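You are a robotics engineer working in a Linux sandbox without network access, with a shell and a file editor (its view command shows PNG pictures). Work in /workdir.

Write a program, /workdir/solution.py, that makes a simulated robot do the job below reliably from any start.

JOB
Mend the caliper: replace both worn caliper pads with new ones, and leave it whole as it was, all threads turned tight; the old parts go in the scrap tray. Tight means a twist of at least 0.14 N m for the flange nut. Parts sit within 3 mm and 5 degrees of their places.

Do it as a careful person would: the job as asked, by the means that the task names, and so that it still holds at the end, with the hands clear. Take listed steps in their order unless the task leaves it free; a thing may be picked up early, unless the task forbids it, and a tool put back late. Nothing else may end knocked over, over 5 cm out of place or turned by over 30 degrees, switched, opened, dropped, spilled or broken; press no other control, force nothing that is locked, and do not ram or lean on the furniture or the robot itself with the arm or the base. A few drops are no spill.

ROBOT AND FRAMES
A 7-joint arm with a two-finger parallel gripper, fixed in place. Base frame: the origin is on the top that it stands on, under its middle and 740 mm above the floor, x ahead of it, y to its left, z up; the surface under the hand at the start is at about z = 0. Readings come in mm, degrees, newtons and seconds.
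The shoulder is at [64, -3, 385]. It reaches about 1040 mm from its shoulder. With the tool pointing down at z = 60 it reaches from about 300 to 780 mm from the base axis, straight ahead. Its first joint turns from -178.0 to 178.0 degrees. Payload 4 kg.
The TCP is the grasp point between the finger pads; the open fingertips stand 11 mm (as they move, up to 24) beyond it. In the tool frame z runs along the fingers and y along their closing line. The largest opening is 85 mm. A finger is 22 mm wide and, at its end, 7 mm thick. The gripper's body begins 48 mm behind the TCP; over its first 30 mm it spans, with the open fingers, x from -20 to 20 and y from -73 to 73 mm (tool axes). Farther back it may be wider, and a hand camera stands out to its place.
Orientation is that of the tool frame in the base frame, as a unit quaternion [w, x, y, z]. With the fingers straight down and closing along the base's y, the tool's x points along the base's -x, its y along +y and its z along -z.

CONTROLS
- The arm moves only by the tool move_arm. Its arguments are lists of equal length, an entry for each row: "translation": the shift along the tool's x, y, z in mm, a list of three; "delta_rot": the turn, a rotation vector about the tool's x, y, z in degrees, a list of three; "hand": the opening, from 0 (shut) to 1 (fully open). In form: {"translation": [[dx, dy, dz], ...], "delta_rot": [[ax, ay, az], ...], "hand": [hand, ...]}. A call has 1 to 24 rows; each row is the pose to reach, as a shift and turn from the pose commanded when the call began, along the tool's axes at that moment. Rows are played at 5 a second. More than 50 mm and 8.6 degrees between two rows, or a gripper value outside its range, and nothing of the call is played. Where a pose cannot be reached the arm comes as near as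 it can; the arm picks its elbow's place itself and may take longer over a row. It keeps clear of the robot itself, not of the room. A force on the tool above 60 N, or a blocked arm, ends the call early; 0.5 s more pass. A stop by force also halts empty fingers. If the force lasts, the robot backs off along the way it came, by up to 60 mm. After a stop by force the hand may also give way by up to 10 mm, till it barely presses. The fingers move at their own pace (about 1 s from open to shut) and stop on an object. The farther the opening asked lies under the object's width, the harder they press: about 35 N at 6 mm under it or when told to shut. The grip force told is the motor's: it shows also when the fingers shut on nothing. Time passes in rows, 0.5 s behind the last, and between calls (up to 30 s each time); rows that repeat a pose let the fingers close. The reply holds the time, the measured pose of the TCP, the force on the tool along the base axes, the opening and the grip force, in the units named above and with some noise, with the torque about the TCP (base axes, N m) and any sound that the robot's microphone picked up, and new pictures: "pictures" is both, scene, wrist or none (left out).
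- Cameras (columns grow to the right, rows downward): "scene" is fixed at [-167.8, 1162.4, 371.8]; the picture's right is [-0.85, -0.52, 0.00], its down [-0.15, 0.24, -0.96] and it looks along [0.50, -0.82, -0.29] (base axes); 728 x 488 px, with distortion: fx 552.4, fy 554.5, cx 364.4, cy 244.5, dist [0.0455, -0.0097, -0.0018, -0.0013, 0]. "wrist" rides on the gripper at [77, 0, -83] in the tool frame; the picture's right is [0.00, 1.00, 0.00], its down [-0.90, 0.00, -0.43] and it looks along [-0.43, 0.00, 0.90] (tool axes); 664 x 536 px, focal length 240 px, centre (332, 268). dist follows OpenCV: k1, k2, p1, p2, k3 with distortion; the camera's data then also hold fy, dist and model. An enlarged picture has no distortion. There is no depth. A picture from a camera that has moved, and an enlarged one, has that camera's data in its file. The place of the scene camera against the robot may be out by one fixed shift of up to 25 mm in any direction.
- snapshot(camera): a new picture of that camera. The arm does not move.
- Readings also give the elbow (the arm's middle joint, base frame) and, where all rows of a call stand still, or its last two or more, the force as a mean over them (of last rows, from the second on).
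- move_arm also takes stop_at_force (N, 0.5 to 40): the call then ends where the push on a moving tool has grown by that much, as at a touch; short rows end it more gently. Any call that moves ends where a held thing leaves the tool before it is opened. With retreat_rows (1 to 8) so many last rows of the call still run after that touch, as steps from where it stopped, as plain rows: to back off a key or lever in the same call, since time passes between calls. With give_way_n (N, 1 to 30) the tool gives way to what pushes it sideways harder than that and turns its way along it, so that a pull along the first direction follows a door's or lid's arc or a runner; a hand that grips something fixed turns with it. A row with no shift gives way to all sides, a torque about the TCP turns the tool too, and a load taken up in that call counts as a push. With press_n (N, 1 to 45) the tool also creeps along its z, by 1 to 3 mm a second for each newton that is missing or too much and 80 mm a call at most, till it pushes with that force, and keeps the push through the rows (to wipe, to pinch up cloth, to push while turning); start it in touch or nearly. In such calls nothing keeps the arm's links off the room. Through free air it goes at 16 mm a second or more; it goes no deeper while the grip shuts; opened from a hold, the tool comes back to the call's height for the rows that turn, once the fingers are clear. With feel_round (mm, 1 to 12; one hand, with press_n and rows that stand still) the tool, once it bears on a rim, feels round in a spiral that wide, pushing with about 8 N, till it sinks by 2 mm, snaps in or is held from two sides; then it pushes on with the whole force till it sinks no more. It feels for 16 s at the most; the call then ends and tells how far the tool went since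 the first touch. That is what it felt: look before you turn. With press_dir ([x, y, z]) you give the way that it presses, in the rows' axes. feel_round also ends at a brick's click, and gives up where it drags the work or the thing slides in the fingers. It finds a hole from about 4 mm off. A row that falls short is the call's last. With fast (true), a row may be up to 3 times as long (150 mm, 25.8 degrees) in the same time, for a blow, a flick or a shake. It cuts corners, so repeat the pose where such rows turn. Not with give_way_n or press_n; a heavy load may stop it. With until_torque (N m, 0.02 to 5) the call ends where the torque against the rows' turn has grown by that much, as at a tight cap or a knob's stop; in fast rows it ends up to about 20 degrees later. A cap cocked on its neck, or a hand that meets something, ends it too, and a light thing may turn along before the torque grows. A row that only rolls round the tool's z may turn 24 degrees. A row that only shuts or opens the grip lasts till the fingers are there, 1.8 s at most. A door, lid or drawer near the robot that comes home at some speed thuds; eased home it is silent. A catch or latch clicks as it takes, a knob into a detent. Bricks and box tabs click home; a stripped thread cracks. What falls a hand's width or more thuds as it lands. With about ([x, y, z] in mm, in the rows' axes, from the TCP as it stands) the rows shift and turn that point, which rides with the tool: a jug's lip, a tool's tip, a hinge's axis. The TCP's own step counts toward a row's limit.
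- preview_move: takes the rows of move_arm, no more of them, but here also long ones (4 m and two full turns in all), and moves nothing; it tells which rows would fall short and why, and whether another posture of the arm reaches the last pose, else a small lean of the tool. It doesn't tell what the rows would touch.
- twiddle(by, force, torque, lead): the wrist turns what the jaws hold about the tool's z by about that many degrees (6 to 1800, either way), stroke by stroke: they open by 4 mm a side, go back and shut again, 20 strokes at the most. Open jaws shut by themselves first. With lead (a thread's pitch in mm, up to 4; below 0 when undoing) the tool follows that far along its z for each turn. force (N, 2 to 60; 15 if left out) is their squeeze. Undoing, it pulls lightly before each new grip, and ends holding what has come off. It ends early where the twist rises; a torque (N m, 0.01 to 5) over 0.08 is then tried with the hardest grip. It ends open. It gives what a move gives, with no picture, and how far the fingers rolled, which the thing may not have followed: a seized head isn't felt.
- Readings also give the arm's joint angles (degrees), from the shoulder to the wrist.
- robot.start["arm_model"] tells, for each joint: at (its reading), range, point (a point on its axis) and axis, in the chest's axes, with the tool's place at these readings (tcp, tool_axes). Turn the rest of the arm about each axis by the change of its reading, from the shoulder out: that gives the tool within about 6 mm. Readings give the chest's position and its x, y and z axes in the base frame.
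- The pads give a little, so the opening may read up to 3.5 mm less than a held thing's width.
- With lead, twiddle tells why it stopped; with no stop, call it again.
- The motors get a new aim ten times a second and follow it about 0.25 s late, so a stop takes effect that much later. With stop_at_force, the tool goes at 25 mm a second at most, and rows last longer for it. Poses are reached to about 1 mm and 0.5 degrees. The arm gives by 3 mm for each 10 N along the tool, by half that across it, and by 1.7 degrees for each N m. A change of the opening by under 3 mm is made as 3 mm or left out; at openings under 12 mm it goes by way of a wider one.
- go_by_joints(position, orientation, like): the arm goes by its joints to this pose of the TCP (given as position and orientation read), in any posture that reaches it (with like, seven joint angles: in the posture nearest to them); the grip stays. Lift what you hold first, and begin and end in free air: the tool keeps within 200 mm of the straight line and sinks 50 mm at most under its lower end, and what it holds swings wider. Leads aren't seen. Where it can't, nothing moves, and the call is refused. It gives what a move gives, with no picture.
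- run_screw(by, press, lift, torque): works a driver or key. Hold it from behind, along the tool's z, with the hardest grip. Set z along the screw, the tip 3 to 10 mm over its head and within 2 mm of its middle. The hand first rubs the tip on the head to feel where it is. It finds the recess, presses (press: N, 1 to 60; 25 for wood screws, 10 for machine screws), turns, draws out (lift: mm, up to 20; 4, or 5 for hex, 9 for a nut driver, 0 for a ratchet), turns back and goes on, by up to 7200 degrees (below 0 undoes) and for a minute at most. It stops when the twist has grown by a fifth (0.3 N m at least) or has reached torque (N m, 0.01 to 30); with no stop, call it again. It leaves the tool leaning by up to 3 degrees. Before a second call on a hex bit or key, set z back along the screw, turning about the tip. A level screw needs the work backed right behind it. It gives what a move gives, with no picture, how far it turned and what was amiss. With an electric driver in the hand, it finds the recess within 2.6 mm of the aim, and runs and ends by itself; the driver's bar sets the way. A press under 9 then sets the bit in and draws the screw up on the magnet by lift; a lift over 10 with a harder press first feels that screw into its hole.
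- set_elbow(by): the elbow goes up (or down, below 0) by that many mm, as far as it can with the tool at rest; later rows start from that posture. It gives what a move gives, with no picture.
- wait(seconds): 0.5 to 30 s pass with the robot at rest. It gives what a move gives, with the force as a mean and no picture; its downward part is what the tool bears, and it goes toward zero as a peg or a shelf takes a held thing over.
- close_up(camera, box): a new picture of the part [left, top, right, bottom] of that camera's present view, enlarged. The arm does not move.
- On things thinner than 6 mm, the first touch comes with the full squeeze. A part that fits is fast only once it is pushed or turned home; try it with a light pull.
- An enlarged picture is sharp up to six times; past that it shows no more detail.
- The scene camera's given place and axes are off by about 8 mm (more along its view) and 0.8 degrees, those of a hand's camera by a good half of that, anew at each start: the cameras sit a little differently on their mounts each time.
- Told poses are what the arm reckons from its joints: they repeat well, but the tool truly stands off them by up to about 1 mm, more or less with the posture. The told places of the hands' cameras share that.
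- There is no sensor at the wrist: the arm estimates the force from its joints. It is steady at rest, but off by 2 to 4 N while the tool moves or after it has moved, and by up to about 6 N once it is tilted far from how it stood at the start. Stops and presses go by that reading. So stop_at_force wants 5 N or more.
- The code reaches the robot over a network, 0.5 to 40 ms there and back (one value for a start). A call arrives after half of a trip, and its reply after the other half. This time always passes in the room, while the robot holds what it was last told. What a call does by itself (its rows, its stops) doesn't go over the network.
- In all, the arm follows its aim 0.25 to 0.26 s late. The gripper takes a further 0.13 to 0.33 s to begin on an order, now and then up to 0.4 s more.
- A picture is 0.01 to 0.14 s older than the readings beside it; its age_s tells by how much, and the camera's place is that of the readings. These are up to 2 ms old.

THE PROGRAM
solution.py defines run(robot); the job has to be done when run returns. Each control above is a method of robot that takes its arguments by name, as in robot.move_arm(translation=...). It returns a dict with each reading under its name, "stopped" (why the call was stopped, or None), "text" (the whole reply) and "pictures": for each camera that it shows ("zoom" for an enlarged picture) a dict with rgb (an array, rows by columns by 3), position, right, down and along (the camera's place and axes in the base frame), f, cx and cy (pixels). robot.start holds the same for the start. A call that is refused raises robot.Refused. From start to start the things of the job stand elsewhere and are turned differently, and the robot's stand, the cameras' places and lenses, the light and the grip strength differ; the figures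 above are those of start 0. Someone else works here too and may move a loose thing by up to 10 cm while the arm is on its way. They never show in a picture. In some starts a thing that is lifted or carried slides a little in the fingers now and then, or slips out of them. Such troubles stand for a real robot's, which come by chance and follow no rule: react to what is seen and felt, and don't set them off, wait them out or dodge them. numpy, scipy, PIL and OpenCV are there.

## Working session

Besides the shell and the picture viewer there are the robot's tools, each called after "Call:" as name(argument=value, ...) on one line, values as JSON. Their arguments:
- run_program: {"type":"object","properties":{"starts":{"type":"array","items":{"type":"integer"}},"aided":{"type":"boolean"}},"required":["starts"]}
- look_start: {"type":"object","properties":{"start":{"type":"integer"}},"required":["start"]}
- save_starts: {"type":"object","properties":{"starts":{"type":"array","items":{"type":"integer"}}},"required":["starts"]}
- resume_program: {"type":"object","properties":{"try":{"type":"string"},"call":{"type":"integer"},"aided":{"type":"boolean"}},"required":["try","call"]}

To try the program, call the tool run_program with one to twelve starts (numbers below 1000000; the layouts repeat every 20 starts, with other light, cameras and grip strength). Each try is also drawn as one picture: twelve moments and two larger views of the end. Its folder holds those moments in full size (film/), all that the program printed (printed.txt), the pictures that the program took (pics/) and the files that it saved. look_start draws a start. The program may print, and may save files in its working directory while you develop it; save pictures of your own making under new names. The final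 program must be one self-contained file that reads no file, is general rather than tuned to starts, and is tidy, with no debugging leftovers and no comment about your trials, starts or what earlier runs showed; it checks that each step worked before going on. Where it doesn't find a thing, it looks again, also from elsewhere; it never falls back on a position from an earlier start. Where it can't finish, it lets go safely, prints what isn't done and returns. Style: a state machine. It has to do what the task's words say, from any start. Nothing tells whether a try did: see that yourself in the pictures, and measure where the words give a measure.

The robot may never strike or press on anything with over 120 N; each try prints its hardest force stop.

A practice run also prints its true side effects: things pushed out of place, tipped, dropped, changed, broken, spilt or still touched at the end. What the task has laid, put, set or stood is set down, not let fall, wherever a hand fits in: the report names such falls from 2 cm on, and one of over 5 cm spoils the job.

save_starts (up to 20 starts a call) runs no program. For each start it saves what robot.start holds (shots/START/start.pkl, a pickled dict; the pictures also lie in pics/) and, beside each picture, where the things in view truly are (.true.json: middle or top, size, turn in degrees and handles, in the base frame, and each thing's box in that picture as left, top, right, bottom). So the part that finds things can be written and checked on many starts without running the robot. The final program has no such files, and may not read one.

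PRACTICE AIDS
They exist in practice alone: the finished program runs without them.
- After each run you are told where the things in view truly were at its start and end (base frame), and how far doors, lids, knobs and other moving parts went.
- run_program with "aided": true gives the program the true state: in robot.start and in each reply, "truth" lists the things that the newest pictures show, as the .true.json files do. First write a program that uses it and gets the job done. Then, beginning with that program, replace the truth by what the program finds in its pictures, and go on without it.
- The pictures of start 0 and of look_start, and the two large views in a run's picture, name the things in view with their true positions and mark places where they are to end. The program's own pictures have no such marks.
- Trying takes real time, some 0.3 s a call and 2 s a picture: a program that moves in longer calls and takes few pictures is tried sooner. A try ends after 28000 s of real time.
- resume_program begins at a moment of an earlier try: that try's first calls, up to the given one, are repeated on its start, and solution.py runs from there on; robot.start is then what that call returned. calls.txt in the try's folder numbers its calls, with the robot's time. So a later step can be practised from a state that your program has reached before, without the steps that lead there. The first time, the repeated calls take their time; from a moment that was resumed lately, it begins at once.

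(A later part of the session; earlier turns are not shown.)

```bash
cd /workdir; ls; cat build.sh; wc -l src/*; cat src/a_vision.py
```

```text
__pycache__
build.sh
dev
lg.sh
pics
runs
shots
sm.sh
solution.py
src
start0
#!/bin/bash
# build.sh [final]
cd /workdir; cat src/a_vision.py src/b_robot.py src/c_job.py > dev/prog.py
if [ "$1" = final ]; then cp dev/prog.py solution.py; else cat dev/prog.py dev/wrap.py $1 > solution.py; fi
python3 -m py_compile solution.py && awk 'length>120{print "long line " NR}' dev/prog.py; wc -l dev/prog.py
  561 src/a_vision.py
  207 src/b_robot.py
  709 src/c_job.py
 1477 total
"""Mends the brake caliper: nuts off, retainer off, worn pads to the scrap tray, new pads in, all back and tight.

Things are found by their colours and outlines in the hand camera's pictures, and measured by fitting their shapes
to the edges there. Lengths are in mm and angles in degrees. A pose is a 4 x 4 matrix in the base frame. The hand's
frame is the tool's turned over: its fingers point along -z and close along y, and the camera rides on its -x side.
"""
from contextlib import suppress
from enum import Enum, auto
from functools import lru_cache
from itertools import islice
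from operator import itemgetter
from typing import NamedTuple

import cv2
import numpy as np
from numpy.linalg import inv, norm
from scipy.ndimage import maximum_filter
from scipy.signal import correlate
from scipy.spatial import ConvexHull
from scipy.spatial.transform import Rotation


class Trouble(Exception):
    """A step did not work out."""


class NoWay(Trouble):
    """A part can't be brought where it is to go with any grip, or with the one that it is held in."""


# ---------------------------------------------------------------------------------------------------------- poses

def pose(position=(0, 0, 0), yaw=0.0, pitch=0.0, roll=0.0):
    """Turned about z, then about its own y, then about its own x."""
    matrix = np.eye(4)
    matrix[:3, :3] = Rotation.from_euler('ZYX', [yaw, pitch, roll], degrees=True).as_matrix()
    matrix[:3, 3] = position
    return matrix


def nudge(twist):
    """The pose of a shift and a small turn, given as a rotation vector."""
    matrix = pose(twist[:3])
    matrix[:3, :3] = Rotation.from_rotvec(twist[3:], degrees=True).as_matrix()
    return matrix


def apply(matrix, points):
    return np.asarray(points, float) @ matrix[:3, :3].T + matrix[:3, 3]


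def raised(place, height):
    return pose((0, 0, height)) @ place


def yaw_of(place):
    return np.degrees(np.arctan2(place[1, 0], place[0, 0]))


def lean(place, other=np.eye(4)):
    """The angle between the z axes of two poses."""
    return np.degrees(np.arccos(np.clip(place[:3, 2] @ other[:3, 2], -1, 1)))


def apart(place, other):
    return norm(place[:3, 3] - other[:3, 3])


def wrap(angle, period=360):
    return (angle + period / 2) % period - period / 2


# --------------------------------------------------------------------------------------------------------- shapes

def prism(outline, low, high, axis=2):
    """The corners of an outline that is drawn out along an axis."""
    return np.vstack([np.insert(np.array(outline, float), axis, end, axis=1) for end in (low, high)])


def oblong(left, right, near, far, chamfer=0.0):
    return [(x + i * chamfer * k, y + j * chamfer * (1 - k))
            for x, i in ((left, 1), (right, -1)) for y, j in ((near, 1), (far, -1)) for k in (0, 1)]


def polygon(radius, sides=24, centre=(0, 0)):
    angles = np.arange(sides) * 2 * np.pi / sides
    return np.column_stack([np.cos(angles), np.sin(angles)]) * radius + centre


class Solid:
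    """A convex piece with points along its edges and on its faces. One without a colour is only in the way."""

    def __init__(self, corners, colour=None, spacing=2.0, sharp=True):
        self.corners, self.colour = np.array(corners, float), colour
        hull = ConvexHull(self.corners)
        self.planes = np.unique(hull.equations.round(6), axis=0)
        normals, scatter = hull.equations[:, :3], np.random.default_rng(0)
        edges, faces = [], []
        for i, triangle in enumerate(self.corners[hull.simplices]):
            for k, j in enumerate(hull.neighbors[i]):
                if sharp and j > i and normals[i] @ normals[j] < 0.9999:
                    a, b = np.delete(triangle, k, axis=0)
                    count = int(np.ceil(norm(b - a) / spacing))
                    edges += [[a + (b - a) * (n + 0.5) / count, (b - a) / norm(b - a), normals[i], normals[j]]
                              for n in range(count)]
            area = norm(np.cross(triangle[1] - triangle[0], triangle[2] - triangle[0])) / 2
            shares = scatter.dirichlet([1, 1, 1], int(area / (1.5 * spacing) ** 2 + scatter.random()))
            faces += [[point, normals[i]] for point in shares @ triangle]
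        self.edges, self.faces = np.reshape(edges, (-1, 4, 3)), np.reshape(faces, (-1, 2, 3))

    def distance(self, points):
        """Roughly how far outside the points are."""
        return (points @ self.planes[:, :3].T + self.planes[:, 3]).max(axis=1)

    def hides(self, points, eye, margin):
        """Which of the points lie behind this piece, as seen from the eye."""
        height = points @ self.planes[:, :3].T + self.planes[:, 3] - margin
        rate = (eye - points) @ self.planes[:, :3].T
        crossing = -height / np.where(np.abs(rate) < 1e-9, 1e-9, rate)
        enter = np.where(rate <= -1e-9, crossing, 0).max(axis=1).clip(0)
        leave = np.where(rate > -1e-9, crossing, 1).min(axis=1).clip(None, 1)
        return enter < leave


class Shape:
    """The pieces of a thing. A bore along z is given by each of its rims: (x, y, z, radius)."""

    def __init__(self, *solids, bores=()):
        self.solids = solids
        self.corners = np.vstack([solid.corners for solid in solids])
        self.skin = np.vstack([points[:, 0] for solid in solids for points in (solid.edges, solid.faces)])
        self.middle = (self.corners.min(axis=0) + self.corners.max(axis=0)) / 2
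        self.edges, self.edge_colours = self._outer('edges', bores)
        self.faces, self.face_colours = self._outer('faces', bores)
        for x, y, z, radius in bores:
            face = (0, 0, np.sign(z - self.middle[2]))
            rim = [[(x + radius * c, y + radius * s, z), (-s, c, 0), face, (-c, -s, 0)] for c, s in polygon(1)]
            self.edges = np.vstack([self.edges, rim])
            self.edge_colours = np.append(self.edge_colours, [solids[0].colour] * len(rim))

    def _outer(self, kind, bores):
        """The edge or face points that no other piece covers, with their colours."""
        kept, colours = [], []
        for solid in self.solids:
            samples = getattr(solid, kind)
            keep = np.full(len(samples), solid.colour is not None)
            for other in self.solids:
                if other is not solid:
                    keep &= other.distance(samples[:, 0]) > 0.05
            for x, y, _, radius in bores:
                keep &= norm(samples[:, 0, :2] - (x, y), axis=1) > radius + 0.5
            kept.append(samples[keep])
            colours += [solid.colour] * keep.sum()
        return np.vstack(kept), np.array(colours)

    def distance(self, points):
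        return np.min([solid.distance(points) for solid in self.solids], axis=0)

    def travel(self, place, other):
        """The farthest that a corner goes from one pose to another."""
        return norm(apply(place, self.corners) - apply(other, self.corners), axis=1).max()


# The caliper's frame lies on the board under its middle: y along the studs, x toward the bleed nipple.
BOARD_TOP, TRAY_FLOOR = 12.0, 4.0
STUD_Y, THREAD_TRAVEL, THREAD_PITCH = 70.0, 9.0, 1.5
SLOT_X, SLOT_Z, RETAINER_Z, NUT_Z = 20.4, 28.0, 79.0, 87.0
NUT_FLATS, NUT_FLANGE, RETAINER_WIDTH, RETAINER_THICKNESS = 17.0, 21.6, 22.0, 9.0
TAB_WIDTH, PAD_THICKNESS, PAD_HEIGHT = 28.0, 5.0, 44.0


def caliper_shape():
    solids = [Solid(prism(oblong(-59.8, 59.8, -99.8, 99.8), 0, 9.3), 'blue', 3),
              Solid(prism(oblong(-5.8, 5.8, -46.7, 46.7), 30, 69.4), 'grey'),
              Solid(prism(polygon(5, 6, (32, -42)), 70, 93))]
    for s in (-1, 1):
        wall = [(23.2, 9), (23.2, 69.6), (24.8, 74), (38.1, 74), (44, 65.8), (44, 9)]
        end = [(57.5, 9), (57.5, 73.9), (80, 73.9), (86, 65.8), (86, 9)]
        stud = (0, s * STUD_Y)
        solids += [Solid(prism(np.multiply(wall, (s, 1)), -56.6, 56.6, axis=1), 'grey', 3),
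                   Solid(prism(np.multiply(end, (s, 1)), -35.6, 35.6, axis=0), 'grey', 3),
                   Solid(prism(oblong(-16.7, 16.7, s * 49.4, s * 55.8), 30, 73.5), 'grey'),
                   Solid(prism(polygon(10.1, 24, stud), 70, RETAINER_Z), 'grey'),
                   Solid([*prism(polygon(4.9, 16, stud), 75, 101), *prism(polygon(4.1, 16, stud), 76, 101.8)], 'grey')]
        solids += [Solid(prism(polygon(23, 12, (y, 44)), s * 40, s * 58, axis=0), spacing=6) for y in (-26, 26)]
    return Shape(*solids)


def pad_shape(colour, lining):
    """The frame lies in the middle of the backing's lower edge, with the lining toward +x."""
    return Shape(Solid(prism(oblong(-55, 55, 0, 44, 3.9), -2.5, 2.5, axis=0), colour),
                 Solid(prism(oblong(-14, 14, 35, 66, 3), -2.5, 2.5, axis=0), colour),
                 Solid(prism(oblong(-48, 48, 1, 43, 3), 0, 2.5 + lining, axis=0), 'grey'))


def tray_shape():
    """The frame lies under the tray's middle."""
    walls = [oblong(s * 82, s * 85, -82, 82) for s in (-1, 1)] + [oblong(-77, 77, s * 87, s * 90) for s in (-1, 1)]
    return Shape(Solid(prism(oblong(-84, 84, -89, 89, 6), 0, TRAY_FLOOR), 'red', 5),
                 *[Solid(prism(wall, 1, 30), 'red', 5) for wall in walls])


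CALIPER, TRAY = caliper_shape(), tray_shape()
NEW_PAD, WORN_PAD = pad_shape('green', 11), pad_shape('rust', 3)
STAND = Shape(*[Solid(prism(oblong(x, x + 5, -40, 40), 0, 14), spacing=10) for x in (-8.5, 14.5)])
RETAINER = Shape(Solid(prism(oblong(-11.1, 11.1, -83, 83, 5.1), 1, 8), 'yellow'),
                 Solid(prism(oblong(-13, 13, -42, 42), -5.8, -1), spacing=6),
                 Solid(prism(oblong(-10, 10, -38, 38), -6, -5), 'grey', sharp=False),
                 bores=[(0, s * STUD_Y, 8, 5.2) for s in (-1, 1)])
NUT = Shape(Solid(prism(polygon(9.8, 6)[:, ::-1], 0.5, 10.8), 'steel', 1.2),
            Solid(prism(polygon(NUT_FLANGE / 2), 0, 1.7), 'steel', 1.5), bores=[(0, 0, z, 5.2) for z in (0, 10.8)])
FINGER = Shape(*[Solid(prism(oblong(-11, 11, 0, 37, 2.5), low, high, axis=1), 'grey', 1)
                 for low, high in ((0, 1.45), (1.6, 6.7))])


def tip_depth(gap):
    """How far the fingertips stand beyond the TCP; they swing on links."""
    return np.sqrt(57.15 ** 2 - (gap / 2 - 5.8) ** 2) - 32.85


@lru_cache(maxsize=None)
def hand_shape(gap):
    """The room that the fingers, their links, the body and the camera take up."""
    side, tip = gap / 2, -tip_depth(gap)
    solids = [Solid(prism(oblong(-38, 38, -42, 42, 14), 74, 220), spacing=8),
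              Solid(prism(oblong(-20, 20, -30, 30), 48, 80), spacing=8)]
    for s in (-1, 1):
        finger = [(side + 3, tip + 8), (side + 13, tip + 8), (side + 26, tip + 36), (side + 3, tip + 40)]
        links = [(side + 2, tip + 34), (side + 20, tip + 30), (52 + side / 2, 50), (52 + side / 2, 78), (4, 62)]
        solids += [Solid(prism(oblong(-11, 11, s * (side - 1), s * (side + 7)), tip, tip + 37), spacing=3),
                   Solid(prism(np.multiply(finger, (s, 1)), -9, 9, axis=0), spacing=4),
                   Solid(prism(np.multiply(links, (s, 1)), -20, 20, axis=0), spacing=6)]
    return Shape(*solids)


CAMERA_HOUSING = Shape(Solid(prism(oblong(-105, -35, -25, 25), 70, 125), spacing=8))
BOARD = Shape(Solid(prism(oblong(-110, 170, -360, 360), -100, 0), spacing=100),
              Solid(prism(oblong(-900, 900, -900, 900), -100, -BOARD_TOP), spacing=300))
LEAFLET = Shape(Solid(prism([(192, -12), (325, 260), (400, -12)], -210, 210, axis=1), spacing=50))


# ------------------------------------------------------------------------------------------------------- pictures

# Each colour is a stretch in the plane of log(red / green) and log(blue / green): its two ends and its breadth.
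COLOURS = {
    'grey': ((-0.03, 0.04), (0.01, -0.03), 0.06),
    'steel': ((-0.05, 0.06), (0.02, -0.06), 0.06),
    'blue': ((-0.06, 0.08), (-0.25, 0.30), 0.06),
    'wood': ((0.06, -0.12), (0.12, -0.23), 0.06),
    'rust': ((0.19, -0.18), (0.24, -0.29), 0.07),
    'red': ((0.33, -0.02), (0.80, -0.03), 0.10),
    'green': ((-0.21, -0.21), (-0.56, -0.23), 0.14),
    'yellow': ((0.00, -0.46), (0.18, -1.20), 0.14),
}
SHINY = ('rust', 'yellow')


def likeness(rgb, colour):
    """How well white-balanced pixels match a colour, from 0 to 1."""
    first, last, breadth = (np.array(entry) for entry in COLOURS[colour])
    tint = np.log((rgb[..., ::2] + 8) / (rgb[..., 1:2] + 8)) - first
    share = (tint @ (last - first) / norm(last - first) ** 2).clip(0, 1)
    return 1 / (1 + (norm(tint - share[..., None] * (last - first), axis=-1) / breadth) ** 4)


def likenesses(rgb, colours):
    """The same with a colour for each row of pixels. Shiny things also pass where glare has bleached them."""
    match = np.zeros(rgb.shape[:-1])
    for colour in set(colours):
        pixels = rgb[colours == colour]
        glare = np.clip((pixels.max(axis=-1) - 230) / 25, 0, 0.8) * (colour in SHINY)
        match[colours == colour] = np.maximum(likeness(pixels, colour), glare)
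    return match


def camera_pose(picture):
    camera = pose(picture['position'])
    axes = np.column_stack([picture[axis] for axis in ('right', 'down', 'along')])
    camera[:3, :3] = Rotation.from_matrix(axes).as_matrix()
    return camera


class View:
    """A picture with its camera. Things in it are given as pairs of a shape and a pose."""

    def __init__(self, picture, camera, white, hand=None, gap=None):
        self.image = cv2.GaussianBlur(np.float32(picture['rgb'] * max(white) / white).clip(0, 255), (0, 0), 0.7)
        self.focal, self.centre = picture['f'], np.array([picture['cx'], picture['cy']]) - 0.5
        self.camera, self.hand, self.gap = camera, hand, gap

    def project(self, points):
        local = apply(inv(self.camera), points)
        return local[..., :2] / local[..., 2:].clip(1) * self.focal + self.centre

    def sample(self, pixels):
        grid = np.float32(pixels).reshape(len(pixels), -1, 2)
        found = cv2.remap(self.image, grid, None, cv2.INTER_LINEAR, borderMode=cv2.BORDER_REPLICATE)
        return found.reshape(pixels.shape[:-1] + (3,))

    def shows(self, points, others=(), own=None):
        """Which points are in the picture, and not behind the hand, other things or the thing they belong to."""
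        pixels = self.project(points)
        shown = ((pixels > 3) & (pixels < np.array(self.image.shape[1::-1]) - 4)).all(axis=1)
        screens = [(*thing, 0.3) for thing in others] + ([(*own, -0.05)] if own else [])
        if self.hand is not None and not (own and own[0] is FINGER):
            screens.append((hand_shape(round(self.gap)), self.hand, -0.4))
        for shape, place, margin in screens:
            local, eye = apply(inv(place), points), apply(inv(place), self.camera[:3, 3])
            for solid in shape.solids:
                shown[shown] = ~solid.hides(local[shown], eye, margin)
        return shown

    def faces(self, shape, place, others=()):
        """The points of a thing's faces that can be seen, with the colours that they should have."""
        points, normals = apply(place, shape.faces[:, 0]), shape.faces[:, 1] @ place[:3, :3].T
        sight = self.camera[:3, 3] - points
        keep = (normals * sight).sum(axis=1) > 0.15 * norm(sight, axis=1)
        keep[keep] = self.shows(points[keep], others, (shape, place))
        return points[keep], shape.face_colours[keep]


def likeliest_caliper(view):
    """The pose, of all within the arm's reach, at which the colours in a view are most like the whole caliper's."""
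    probes = {'blue': [(x, y, 9) for x in (-52, 52) for y in range(-90, 91, 20)],
              'grey': [(x, y, 72) for x in (-32, 32) for y in range(-75, 76, 15)],
              'yellow': [(0, y, NUT_Z) for y in range(-50, 51, 10)],
              'wood': [(x, y, 0) for x, y in polygon(1) * (105, 135)]}
    spots = np.mgrid[-700:701:8, -700:701:8, BOARD_TOP:BOARD_TOP + 1].reshape(3, -1).T
    spots = spots[(np.abs(norm(spots, axis=1) - 500) < 200) & view.shows(spots)]
    yaws = range(-90, 90, 10)
    scores = np.ones((len(yaws), len(spots)))
    for colour, points in probes.items():
        chart = cv2.blur(np.float32(likeness(view.image, colour)), (3, 3))
        for row, yaw in zip(scores, yaws):
            pixels = np.float32(view.project(spots[:, None] + apply(pose(yaw=yaw), points)))
            row *= cv2.remap(chart, pixels, None, cv2.INTER_NEAREST).mean(axis=1) + (0.5 if colour in SHINY else 0.1)
    turn, spot = np.unravel_index(scores.argmax(), scores.shape)
    return pose(spots[spot], yaws[turn])


def likely_places(view, shape, postures, frame):
    """Where a shape in one of some postures has its upper edges on a view's edges, round a frame: the best first."""
    pitch, colour = max(np.ptp(shape.corners, axis=0).max() / 55, 1.5), shape.solids[0].colour
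    grid = np.mgrid[-200:200:pitch, -420:420:pitch, :1][..., 0].transpose(1, 2, 0)
    shown = view.shows(apply(frame, grid.reshape(-1, 3))).reshape(grid.shape[:2])

    @lru_cache(maxsize=None)
    def edges_at(height):
        """The edges near the shape's colour, as seen on a level: complex numbers at twice their angle."""
        rgb = view.sample(view.project(apply(raised(frame, height), grid)))
        slopes = np.tensordot((1, 1j), np.gradient(np.log(rgb + 20), axis=(0, 1)), axes=1)
        near = cv2.dilate(likenesses(rgb, np.full(len(rgb), colour)), np.ones((5, 5)))
        edges = np.square(slopes).sum(axis=2) / (np.square(np.abs(slopes)).sum(axis=2) + 0.01)
        return np.complex64(edges * shown * (0.2 + 0.8 * near))

    best, owner = np.zeros(shown.shape), np.zeros(shown.shape, int)
    for index, posture in enumerate(postures):
        points = apply(posture, shape.edges[:, 0])
        tangent, first, second = (shape.edges[:, 1:] @ posture[:3, :3].T).transpose(1, 0, 2)
        upper, levels, score = (first[:, 2] > 0.9) != (second[:, 2] > 0.9), 4 * np.round(points[:, 2] / 4), 0
        for height in np.unique(levels[upper]):
            here, stencil = upper & (levels == height), np.zeros((91, 91), np.complex64)
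            cells = np.round(points[here, :2] / pitch).astype(int) + 45
            np.add.at(stencil, tuple(cells.T), -np.square(tangent[here, :2] @ (1, 1j)))
            score = score + correlate(edges_at(height), stencil, 'same', 'fft').real / upper.sum()
        owner[score > best], best = index, np.maximum(best, score)
    peaks = sorted(zip(*np.nonzero((best == maximum_filter(best, 7)) & (best > 0.15))), key=lambda cell: -best[cell])
    return [frame @ pose(grid[cell]) @ postures[owner[cell]] for cell in peaks]


def likely_poses(views, shape, spot, others):
    """Where a shape, in any attitude near a spot, has its faces on their colours in some views: the best first."""
    pitch, size, corner = 3, (70, 70, 56), np.array([*(spot[:2] - 105), -9])
    grid = corner + pitch * np.indices(size).reshape(3, -1).T
    free = np.pad(np.ones(np.subtract(size, 2), bool), 1).ravel()
    for other, place in others:
        free &= other.distance(apply(inv(place), grid)) > -2
    colours, colour_of = np.unique(shape.face_colours[::5], return_inverse=True)
    points, normals = shape.faces[::5, 0] - shape.middle, shape.faces[::5, 1]
    charts = []
    for view in views:
        rgb = view.sample(view.project(grid).reshape(size[0], -1, 2)).reshape(-1, 3)
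        telling = {'grey': 0.1, 'steel': np.clip(4 * (rgb.mean(axis=1) / np.median(view.image) - 1.1), 0, 1)}
        gains = [likeness(rgb, colour) * (0.5 + telling.get(colour, 1)) - 0.5 for colour in colours]
        charts.append(np.multiply(gains, free & view.shows(grid, others)))

    def merit(turns, spots):
        cells = np.round((turns @ points.T + (spots - corner)[..., None]) / pitch).astype(int)
        cells = np.ravel_multi_index(tuple(cells.transpose(1, 0, 2)), size, mode='clip')
        total = free[cells] - 1.0
        for view, chart in zip(views, charts):
            sight = np.einsum('ni,nij->nj', view.camera[:3, 3] - spots, turns)
            total += (sight / norm(sight, axis=1, keepdims=True) @ normals.T).clip(0) * chart[colour_of, cells]
        return total.sum(axis=1)

    chance = np.random.default_rng(0)
    turns, spots = Rotation.random(6000, chance).as_matrix(), corner + chance.uniform(30, (180, 180, 130), (6000, 3))
    merits = merit(turns, spots)
    for stride in np.geomspace(20, 1, 100):
        steps = chance.normal(0, stride, (2, *spots.shape))
        trial = Rotation.from_rotvec(steps[0], degrees=True).as_matrix() @ turns, spots + steps[1] / 2
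        better = (trial_merits := merit(*trial)) > merits
        turns[better], spots[better], merits[better] = trial[0][better], trial[1][better], trial_merits[better]
        fittest = np.argsort(-merits)[:int(0.96 * len(merits))]
        turns, spots, merits = turns[fittest], spots[fittest], merits[fittest]
    places = []
    for turn, middle in zip(turns, spots):
        place = pose(middle - turn @ shape.middle)
        place[:3, :3] = turn
        if all(shape.travel(place, other) > 10 for other in places):
            places.append(place)
    return places


# -------------------------------------------------------------------------------------------------------- fitting

class Trace:
    """The edges of a picture that lie within reach of the visible edges of a shape."""

    def __init__(self, view, shape, place, reach, others=()):
        points = apply(place, shape.edges[:, 0])
        tangent, first, second = (shape.edges[:, 1:] @ place[:3, :3].T).transpose(1, 0, 2)
        sight = view.camera[:3, 3] - points
        sight /= norm(sight, axis=1, keepdims=True)
        facing = np.stack([(first * sight).sum(axis=1), (second * sight).sum(axis=1)])
        outline = facing.min(axis=0) < 0.02
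        keep = (facing.max(axis=0) > 0.06) & (outline | ((first * second).sum(axis=1) < 0.85))
        keep &= np.abs((tangent * sight).sum(axis=1)) < 0.95
        keep[keep] = view.shows(points[keep], others, (shape, place))
        across = np.cross(tangent[keep], sight[keep])
        outward = np.copysign(1, (across * (first + second)[keep]).sum(axis=1, keepdims=True))
        self.points, self.outline = points[keep], outline[keep]
        self.across = across * outward / norm(across, axis=1, keepdims=True)
        self.offsets = self.strengths = self.pixel = np.zeros((0, 1))
        if keep.any():
            self._search(view, shape.edge_colours[keep], reach)

    def _search(self, view, colours, reach):
        """Finds the steps in colour across each edge point, and weighs them by the colours on their two sides."""
        pixels = view.project(self.points)
        stride = (view.project(self.points + 0.1 * self.across) - pixels) / 0.1
        self.pixel = 1 / norm(stride, axis=1, keepdims=True)
        rung, ladder = np.maximum(reach / 10, 0.7 * self.pixel), np.arange(-14, 15)
        rgb = view.sample(pixels[:, None] + (rung * ladder)[..., None] * stride[:, None])
        contrast = norm(rgb[:, 2:] - rgb[:, :-2], axis=2) / (norm(rgb[:, 2:] + rgb[:, :-2], axis=2) / 2 + 60)
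        before, here, after = contrast[:, 1:-3], contrast[:, 2:-2], contrast[:, 3:-1]
        peak = (here > before) & (here >= after)
        self.offsets = rung * (ladder[3:-3] + peak * (after - before) / np.maximum(2 * here - before - after, 1e-6) / 2)
        match = likenesses(rgb, colours)
        inside, outside = match[:, :-6], match[:, 6:]
        gate = np.where(self.outline[:, None], inside * (1 - 0.6 * outside), 0.4 * inside * outside)
        self.strengths = peak * gate * here ** 2 / (here ** 2 + 0.06 ** 2)

    def rates(self, frame):
        """How far each point moves across its edge for a twist that is given in this frame."""
        points, across = apply(inv(frame), self.points), self.across @ frame[:3, :3]
        return np.hstack([across, np.radians(np.cross(points, across))])

    def pull(self, moved, width):
        """Where the picture's edges draw each point once it has moved so far, and how strongly."""
        width = np.maximum(width, 0.7 * self.pixel)
        near = self.strengths * np.exp(-0.5 * ((self.offsets - moved[:, None]) / width) ** 2)
        total = near.sum(axis=1)
        return (near * self.offsets).sum(axis=1) / (total + 1e-9), total / (total + 0.15)


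def settle(terms, slack, so_far, reach):
    """The twist that brings traces, each with its rates, onto the edges; slack is how far it is likely to go."""
    stiffness, twist = 1 / np.square(slack), np.zeros(len(slack))
    for width in np.geomspace(reach / 2, reach / 5, 6):
        matrix, vector = np.diag(stiffness), -stiffness * so_far
        for trace, rates in terms:
            offsets, weights = trace.pull(rates @ twist, width)
            matrix += rates.T @ (rates * weights[:, None])
            vector += rates.T @ (weights * offsets)
        twist = np.linalg.solve(matrix, vector)
    return twist


# How far a thing is likely to be from a guess: along x, y and z, and about them.
LEVEL = (20, 20, 0.05, 0.02, 0.02, 20)
LOOSE = (10, 10, 8, 15, 15, 10)
SEATED = (2.5, 2.5, 2.5, 0.5, 0.5, 1)
CLAMPED = (2, 2, 0.15, 0.02, 0.02, 0.5)
THREADED = (0.2, 0.2, 5, 0.02, 0.02, 20)
GRIPPED = (4, 0.3, 4, 0.4, 8, 0.4)
PINCHED = (1.2, 0.3, 4, 0.4, 3, 0.4)


def upright(shape, place):
    """A level frame in the middle of a thing, with y along it."""
    return pose(apply(place, shape.middle), yaw_of(place @ pose(yaw=90)) - 90)


def fit(shape, place, views, slack, reach, others=(), pivot=None):
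    """Moves a shape from a guess onto the edges in the views, about its middle or about a pivot."""
    pivot, so_far = upright(shape, place) if pivot is None else pivot, np.zeros(6)
    for stage in [r for r in (16, 8, 4, 4, 2, 2, 1, 1) if r <= reach]:
        traces = [Trace(view, shape, place, stage, others) for view in views]
        twist = settle([(trace, trace.rates(pivot)) for trace in traces], slack, so_far, stage)
        place, pivot = pivot @ nudge(twist) @ inv(pivot) @ place, pivot @ pose(twist[:3])
        so_far += twist
    return place


def agreement(shape, place, views, others=()):
    """How well the views show a thing at a pose, from 0 to 1: by its edges and by its colours."""
    edges, colours = [], []
    for view in views:
        trace = Trace(view, shape, place, 1, others)
        edges += list(trace.pull(np.zeros(len(trace.points)), 0.5)[1])
        points, wanted = view.faces(shape, place, others)
        if len(points):
            colours += list(likenesses(view.sample(view.project(points)), wanted))
    return np.sum(edges) / max(len(edges), 40) * np.sum(colours) / max(len(colours), 10)


def best_fit(shape, guesses, views, slack, reach, others=(), pivot=None):
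    """Fits from each guess, then hops on from the best while that gives a better one: its agreement and its pose."""
    strides = np.diag([2 * reach] * 3 + list(slack[3:]))[np.array(slack) >= 3]
    score, best = 0.0, guesses[0]
    for _ in range(6):
        places = [fit(shape, guess, views, slack, reach, others, pivot) for guess in guesses]
        scores = [agreement(shape, place, views, others) for place in places]
        if max(scores, default=0) <= 1.05 * score:
            break
        score, best = max(scores), places[np.argmax(scores)]
        frame = upright(shape, best) if pivot is None else pivot
        guesses = [frame @ nudge(way * stride) @ inv(frame) @ best for stride in strides for way in (-1, 1)]
    return score, best


def calibrate(views, finger_views, caliper):
    """Corrects the views' cameras till the caliper stands still in them and the fingers are where they must be.

    The unknowns are a twist of the camera on its mount, one of the caliper, and the arm's own error at each view.
    Returns the correction, as a pose in the frame of the camera as told, and the caliper's pose.
    """
    mount, so_far = np.eye(4), np.zeros(12 + 3 * len(views))
    for stage, reach in enumerate((16, 8, 8, 4, 4, 2, 2, 4, 2, 2, 1, 1, 1)):
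        with_fingers = stage > 6
        things, terms = [(CALIPER, caliper), (RETAINER, raised(caliper, RETAINER_Z))], []
        for view, own in zip(views, np.eye(len(views))):
            for thing, other in (things, things[::-1]):
                trace = Trace(view, *thing, reach, [other])
                rates = [-trace.rates(view.camera), trace.rates(caliper), np.kron(own, -trace.across)]
                terms.append((trace, np.hstack(rates)))
        for view in finger_views * with_fingers:
            for turn in (0, 180):
                finger = view.hand @ pose(yaw=turn) @ pose((0, view.gap / 2, -tip_depth(view.gap)))
                trace = Trace(view, FINGER, finger, reach)
                terms.append((trace, np.pad(-trace.rates(view.camera), ((0, 0), (0, len(so_far) - 6)))))
        slack = [6, 6, 6, 0.3, 0.3, 0.3, 20, 20, 1 if with_fingers else 0.02, 0.002, 0.002, 20] + [0.4] * 3 * len(views)
        twist = settle(terms, slack, so_far, reach)
        so_far += twist
        mount, caliper = mount @ nudge(twist[:6]), caliper @ nudge(twist[6:12])
        for view in views + finger_views:
            view.camera = view.camera @ nudge(twist[:6])
        for view, error in zip(views, twist[12:].reshape(-1, 3)):
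            view.camera = pose(error) @ view.camera
    return mount, caliper
```

```bash
cd /workdir; cat src/b_robot.py
```

```text
# ------------------------------------------------------------------------------------------------------ the robot

FLIP = np.diag([-1.0, 1.0, -1.0, 1.0])
FULL_OPENING, ROWS_PER_CALL, STROKE = 85.0, 24, 239.0
TRAVEL_LEVEL, SWING_DIP = 140.0, 50.0


def bearing(place):
    return np.degrees(np.arctan2(place[1, 3], place[0, 3] - 60))


def wrist_angle(hand):
    """About where the arm's last joint stands when the hand has this pose."""
    return wrap(yaw_of(hand) + 180 - bearing(hand))


def strain(hand):
    """How awkward a pose is for the arm: by the turn of its wrist, and by a hand that leans away from it."""
    return abs(wrist_angle(hand)) + 400 * max(hand[:2, 2] @ hand[:2, 3] / norm(hand[:2, 3]), 0)


def lookout(point, height, wrist, aside=50.0):
    """A pose of the hand for looking down at a point, with the TCP so far aside that the camera is over it."""
    place = pose((*point[:2], height))
    return place @ pose(yaw=wrist - 180 + bearing(place)) @ pose((aside, 0, 0))


class Arm:
    """Moves the hand. Every move is reckoned from where the hand is measured to be."""

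    def __init__(self, robot):
        self.robot, self.reading, self.opening = robot, robot.start, FULL_OPENING
        model = robot.start['arm_model']
        shoulder, elbow, wrist = np.array(model['point'])[[1, 3, 5]]
        self.shoulder, self.hand_length = shoulder + robot.start['chest position'], norm(wrist - model['tcp'])
        self.length = norm(elbow - shoulder) + norm(wrist - elbow)

    @property
    def hand(self):
        tool = pose(self.reading['position'])
        tool[:3, :3] = Rotation.from_quat(np.roll(self.reading['orientation'], -1)).as_matrix()
        return tool @ FLIP

    @property
    def gap(self):
        return self.reading['finger_gap']

    def holds(self, width):
        return self.reading['gripper_force'] > 5 and abs(self.gap - width) < 4

    def call(self, control, **arguments):
        """Works a control of the robot, and tells whether a touch that was asked for ended it."""
        try:
            self.reading = getattr(self.robot, control)(**arguments)
        except self.robot.Refused as refusal:
            raise Trouble(f'a move was refused: {refusal}')
        stopped = self.reading['stopped']
        if stopped and 'as much as was asked' not in stopped:
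            raise Trouble(stopped)
        return bool(stopped)

    def _play(self, steps, openings, **options):
        """Plays rows that are given in the hand's frame."""
        steps = FLIP @ np.array(steps) @ FLIP
        self.opening = openings[-1]
        return self.call('move_arm', translation=steps[:, :3, 3].tolist(),
                         delta_rot=Rotation.from_matrix(steps[:, :3, :3]).as_rotvec(degrees=True).tolist(),
                         hand=[opening / FULL_OPENING for opening in openings], **options)

    def _path(self, waypoints, step):
        """Poses in short steps through the waypoints, turning the way round that the wrist can go."""
        def unwound(place, wrist):
            yaw, pitch, roll = Rotation.from_matrix(place[:3, :3]).as_euler('ZYX', degrees=True)
            return np.array([*place[:3, 3], yaw + 360 * round((wrist - 180 + bearing(place) - yaw) / 360), pitch, roll])

        rows = [unwound(self.hand, self.reading['joint angles'][-1])]
        for waypoint in waypoints:
            start, end = rows[-1], unwound(waypoint, 0)
            count = int(max(norm((end - start)[:3]) / step, np.abs(end - start)[3:].sum() / 7.5)) + 1
            rows += list(np.linspace(start, end, count + 1)[1:])
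        return [pose(row[:3], *row[3:]) for row in rows[1:] + rows[-1:]]

    def go(self, *waypoints, opening=None, step=40, **options):
        """Moves through the waypoints, and tells whether a touch ended the move."""
        path, opening = self._path(waypoints, step), self.opening if opening is None else opening
        for first in range(0, len(path), ROWS_PER_CALL):
            steps = [inv(self.hand) @ place for place in path[first:first + ROWS_PER_CALL]]
            if self._play(steps, [opening] * len(steps), **options):
                return True
        if not options and (apart(self.hand, path[-1]) > 8 or lean(self.hand, path[-1]) > 4):
            raise Trouble('the arm fell short of a pose')
        return False

    def travel(self, target, load=(), opening=None):
        """Goes up, across and down, with the fingers and a load over everything. Midway it may change its posture."""
        points = np.vstack([[(0, 0, -25)], *load])
        level = TRAVEL_LEVEL - min((points @ place[2, :3]).min() for place in (self.hand, target, np.eye(4)))
        if self.hand[2, 3] < level - 5:
            self.go(raised(self.hand, level - self.hand[2, 3]))
        self.raise_elbow()
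        above, flipped = raised(target, max(level - target[2, 3], 0)), abs(self.reading['joint angles'][4]) > 110
        leaning, far = max(lean(self.hand), lean(target)) > 10, norm((target - self.hand)[:2, 3]) > 20
        if abs(wrist_angle(target) - wrist_angle(self.hand)) > 60 or (far if leaning else flipped):
            midway = (self.hand + above)[:3, 3] / 2 + (0, 0, SWING_DIP)
            clear_of_post = np.interp(bearing(pose(midway)), (45, 65), (380, 500))
            midway[:2] *= np.clip(norm(midway[:2]), clear_of_post, 600) / norm(midway[:2])
            self.go(raised(self.hand, SWING_DIP) if flipped else pose(midway, yaw_of(self.hand)))
            self.swing(pose(midway, yaw_of(target)))
        self.go(above, target, opening=opening)

    def raise_elbow(self):
        """Brings the elbow back up when turning the wrist has swung it aside."""
        if abs(self.reading['joint angles'][2]) > 30 and lean(self.hand) < 10:
            self.call('set_elbow', by=250)

    def swing(self, target):
        """Goes by the joints to a pose in free air, with the wrist unflipped and the elbow away from the post."""
        tool = target @ FLIP
        orientation = np.roll(Rotation.from_matrix(tool[:3, :3]).as_quat(), 1)
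        self.call('go_by_joints', position=tool[:3, 3].tolist(), orientation=orientation.tolist(),
                  like=[float(bearing(target)) - 10, 30, -15, 100, 0, 55, float(wrist_angle(target))])

    def round_post(self):
        """Brings a hand that is far round to the left forward at arm's length, so that the elbow clears the post."""
        if bearing(self.hand) > 72:
            outward = self.hand
            outward[:2, 3] *= 600 / norm(outward[:2, 3])
            self.go(outward, pose(yaw=62 - bearing(outward)) @ outward)

    def reaches(self, target):
        """Whether the arm can hold the hand at a pose, and lift it from there."""
        x, y, z = (apply(target, (0, 0, self.hand_length)) - self.shoulder) / self.length
        return norm((x, y, max(z, 0))) > 0.36 and norm((x, y, z)) < 0.98

    def lower(self, target, depth=0.0, beyond=0.0):
        """Comes straight down on a pose whose last stretch leads into something; tells how far above it that ended."""
        for height in (12, 4):
            above = raised(target, depth + height)
            if self.hand[2, 3] > above[2, 3] - 2 and self.go(above, step=10, stop_at_force=15):
                return self.hand[2, 3] - target[2, 3]
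        last = np.inf
        while self.go(raised(target, -beyond), step=2.5, stop_at_force=8):
            short = self.hand[2, 3] - target[2, 3]
            if short < 2 or short > last - 1:
                break
            last = short
        return self.hand[2, 3] - target[2, 3]

    def pull(self, height):
        """Lifts slowly, and tells whether what is held came along freely."""
        target = raised(self.hand, height)
        return any(not self.go(target, step=4, stop_at_force=12) for _ in range(2))

    def set_fingers(self, opening):
        self._play([np.eye(4)] * 2, [opening] * 2)

    def screw(self, angle, dwell=0.0):
        """Turns a held nut down its thread (up, below 0), and keeps up the twist for some seconds."""
        self._play([pose((0, 0, -angle / 360 * THREAD_PITCH), -angle)] * 2, [0, 0])
        if dwell:
            self.call('wait', seconds=dwell)

    def stroke(self, way, opening):
        """Takes a nut, turns it along its thread (1 tightens, -1 undoes), lets go and turns back."""
        angles = np.linspace(0, way * STROKE, 11)
        forth = [pose((0, 0, -angle / 360 * THREAD_PITCH), -angle) for angle in (*angles, angles[-1])]
        back = [forth[-1] @ pose(yaw=angle) for angle in (*angles, angles[-1])]
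        self._play(forth + back, [0] * len(forth) + [opening] * len(back))


class Eye:
    """Takes pictures with the hand camera."""

    def __init__(self, arm):
        self.arm, self.first = arm, arm.robot.snapshot(camera='wrist')['pictures']['wrist']
        self.told, self.mount = inv(arm.hand) @ camera_pose(self.first), np.eye(4)
        self.size = np.array(self.first['rgb'].shape[1::-1])
        width, height = self.size
        grey_palm = self.first['rgb'][height - 36:height - 6, width // 2 - 60:width // 2 + 60].mean(axis=(0, 1))
        self.white = grey_palm / grey_palm.mean()

    def view(self, picture):
        hand = camera_pose(picture) @ inv(self.told)
        hand[:3, 3] = self.arm.hand[:3, 3]
        return View(picture, hand @ self.told @ self.mount, self.white, hand, self.arm.gap)

    def whole(self):
        return self.view(self.arm.robot.snapshot(camera='wrist')['pictures']['wrist'])

    def look(self, points, margin=12):
        """An enlarged view of some points and their surroundings."""
        local = apply(inv(self.arm.hand @ self.told @ self.mount), points)
        local = np.vstack([local + (side * margin, side * margin, 0) for side in (-1, 1)])
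        pixels = local[:, :2] / local[:, 2:].clip(1) * self.first['f'] + (self.first['cx'], self.first['cy'])
        low, high = pixels.min(axis=0).clip(0, self.size), pixels.max(axis=0).clip(0, self.size)
        half = self.size * max(*(high - low) / self.size, 1 / 6) / 2
        middle = ((low + high) / 2).clip(half, self.size - half)
        box = np.round([*(middle - half), *(middle + half)]).astype(int).tolist()
        return self.view(self.arm.robot.close_up(camera='wrist', box=box)['pictures']['zoom'])

    def balance(self, view, shape, place, others):
        """Takes the white balance from the grey faces of a thing."""
        points, colours = view.faces(shape, place, others)
        rgb = view.sample(view.project(points[colours == 'grey'])) + 1
        self.white = self.white * np.median(rgb / rgb.mean(axis=1, keepdims=True), axis=0)
```

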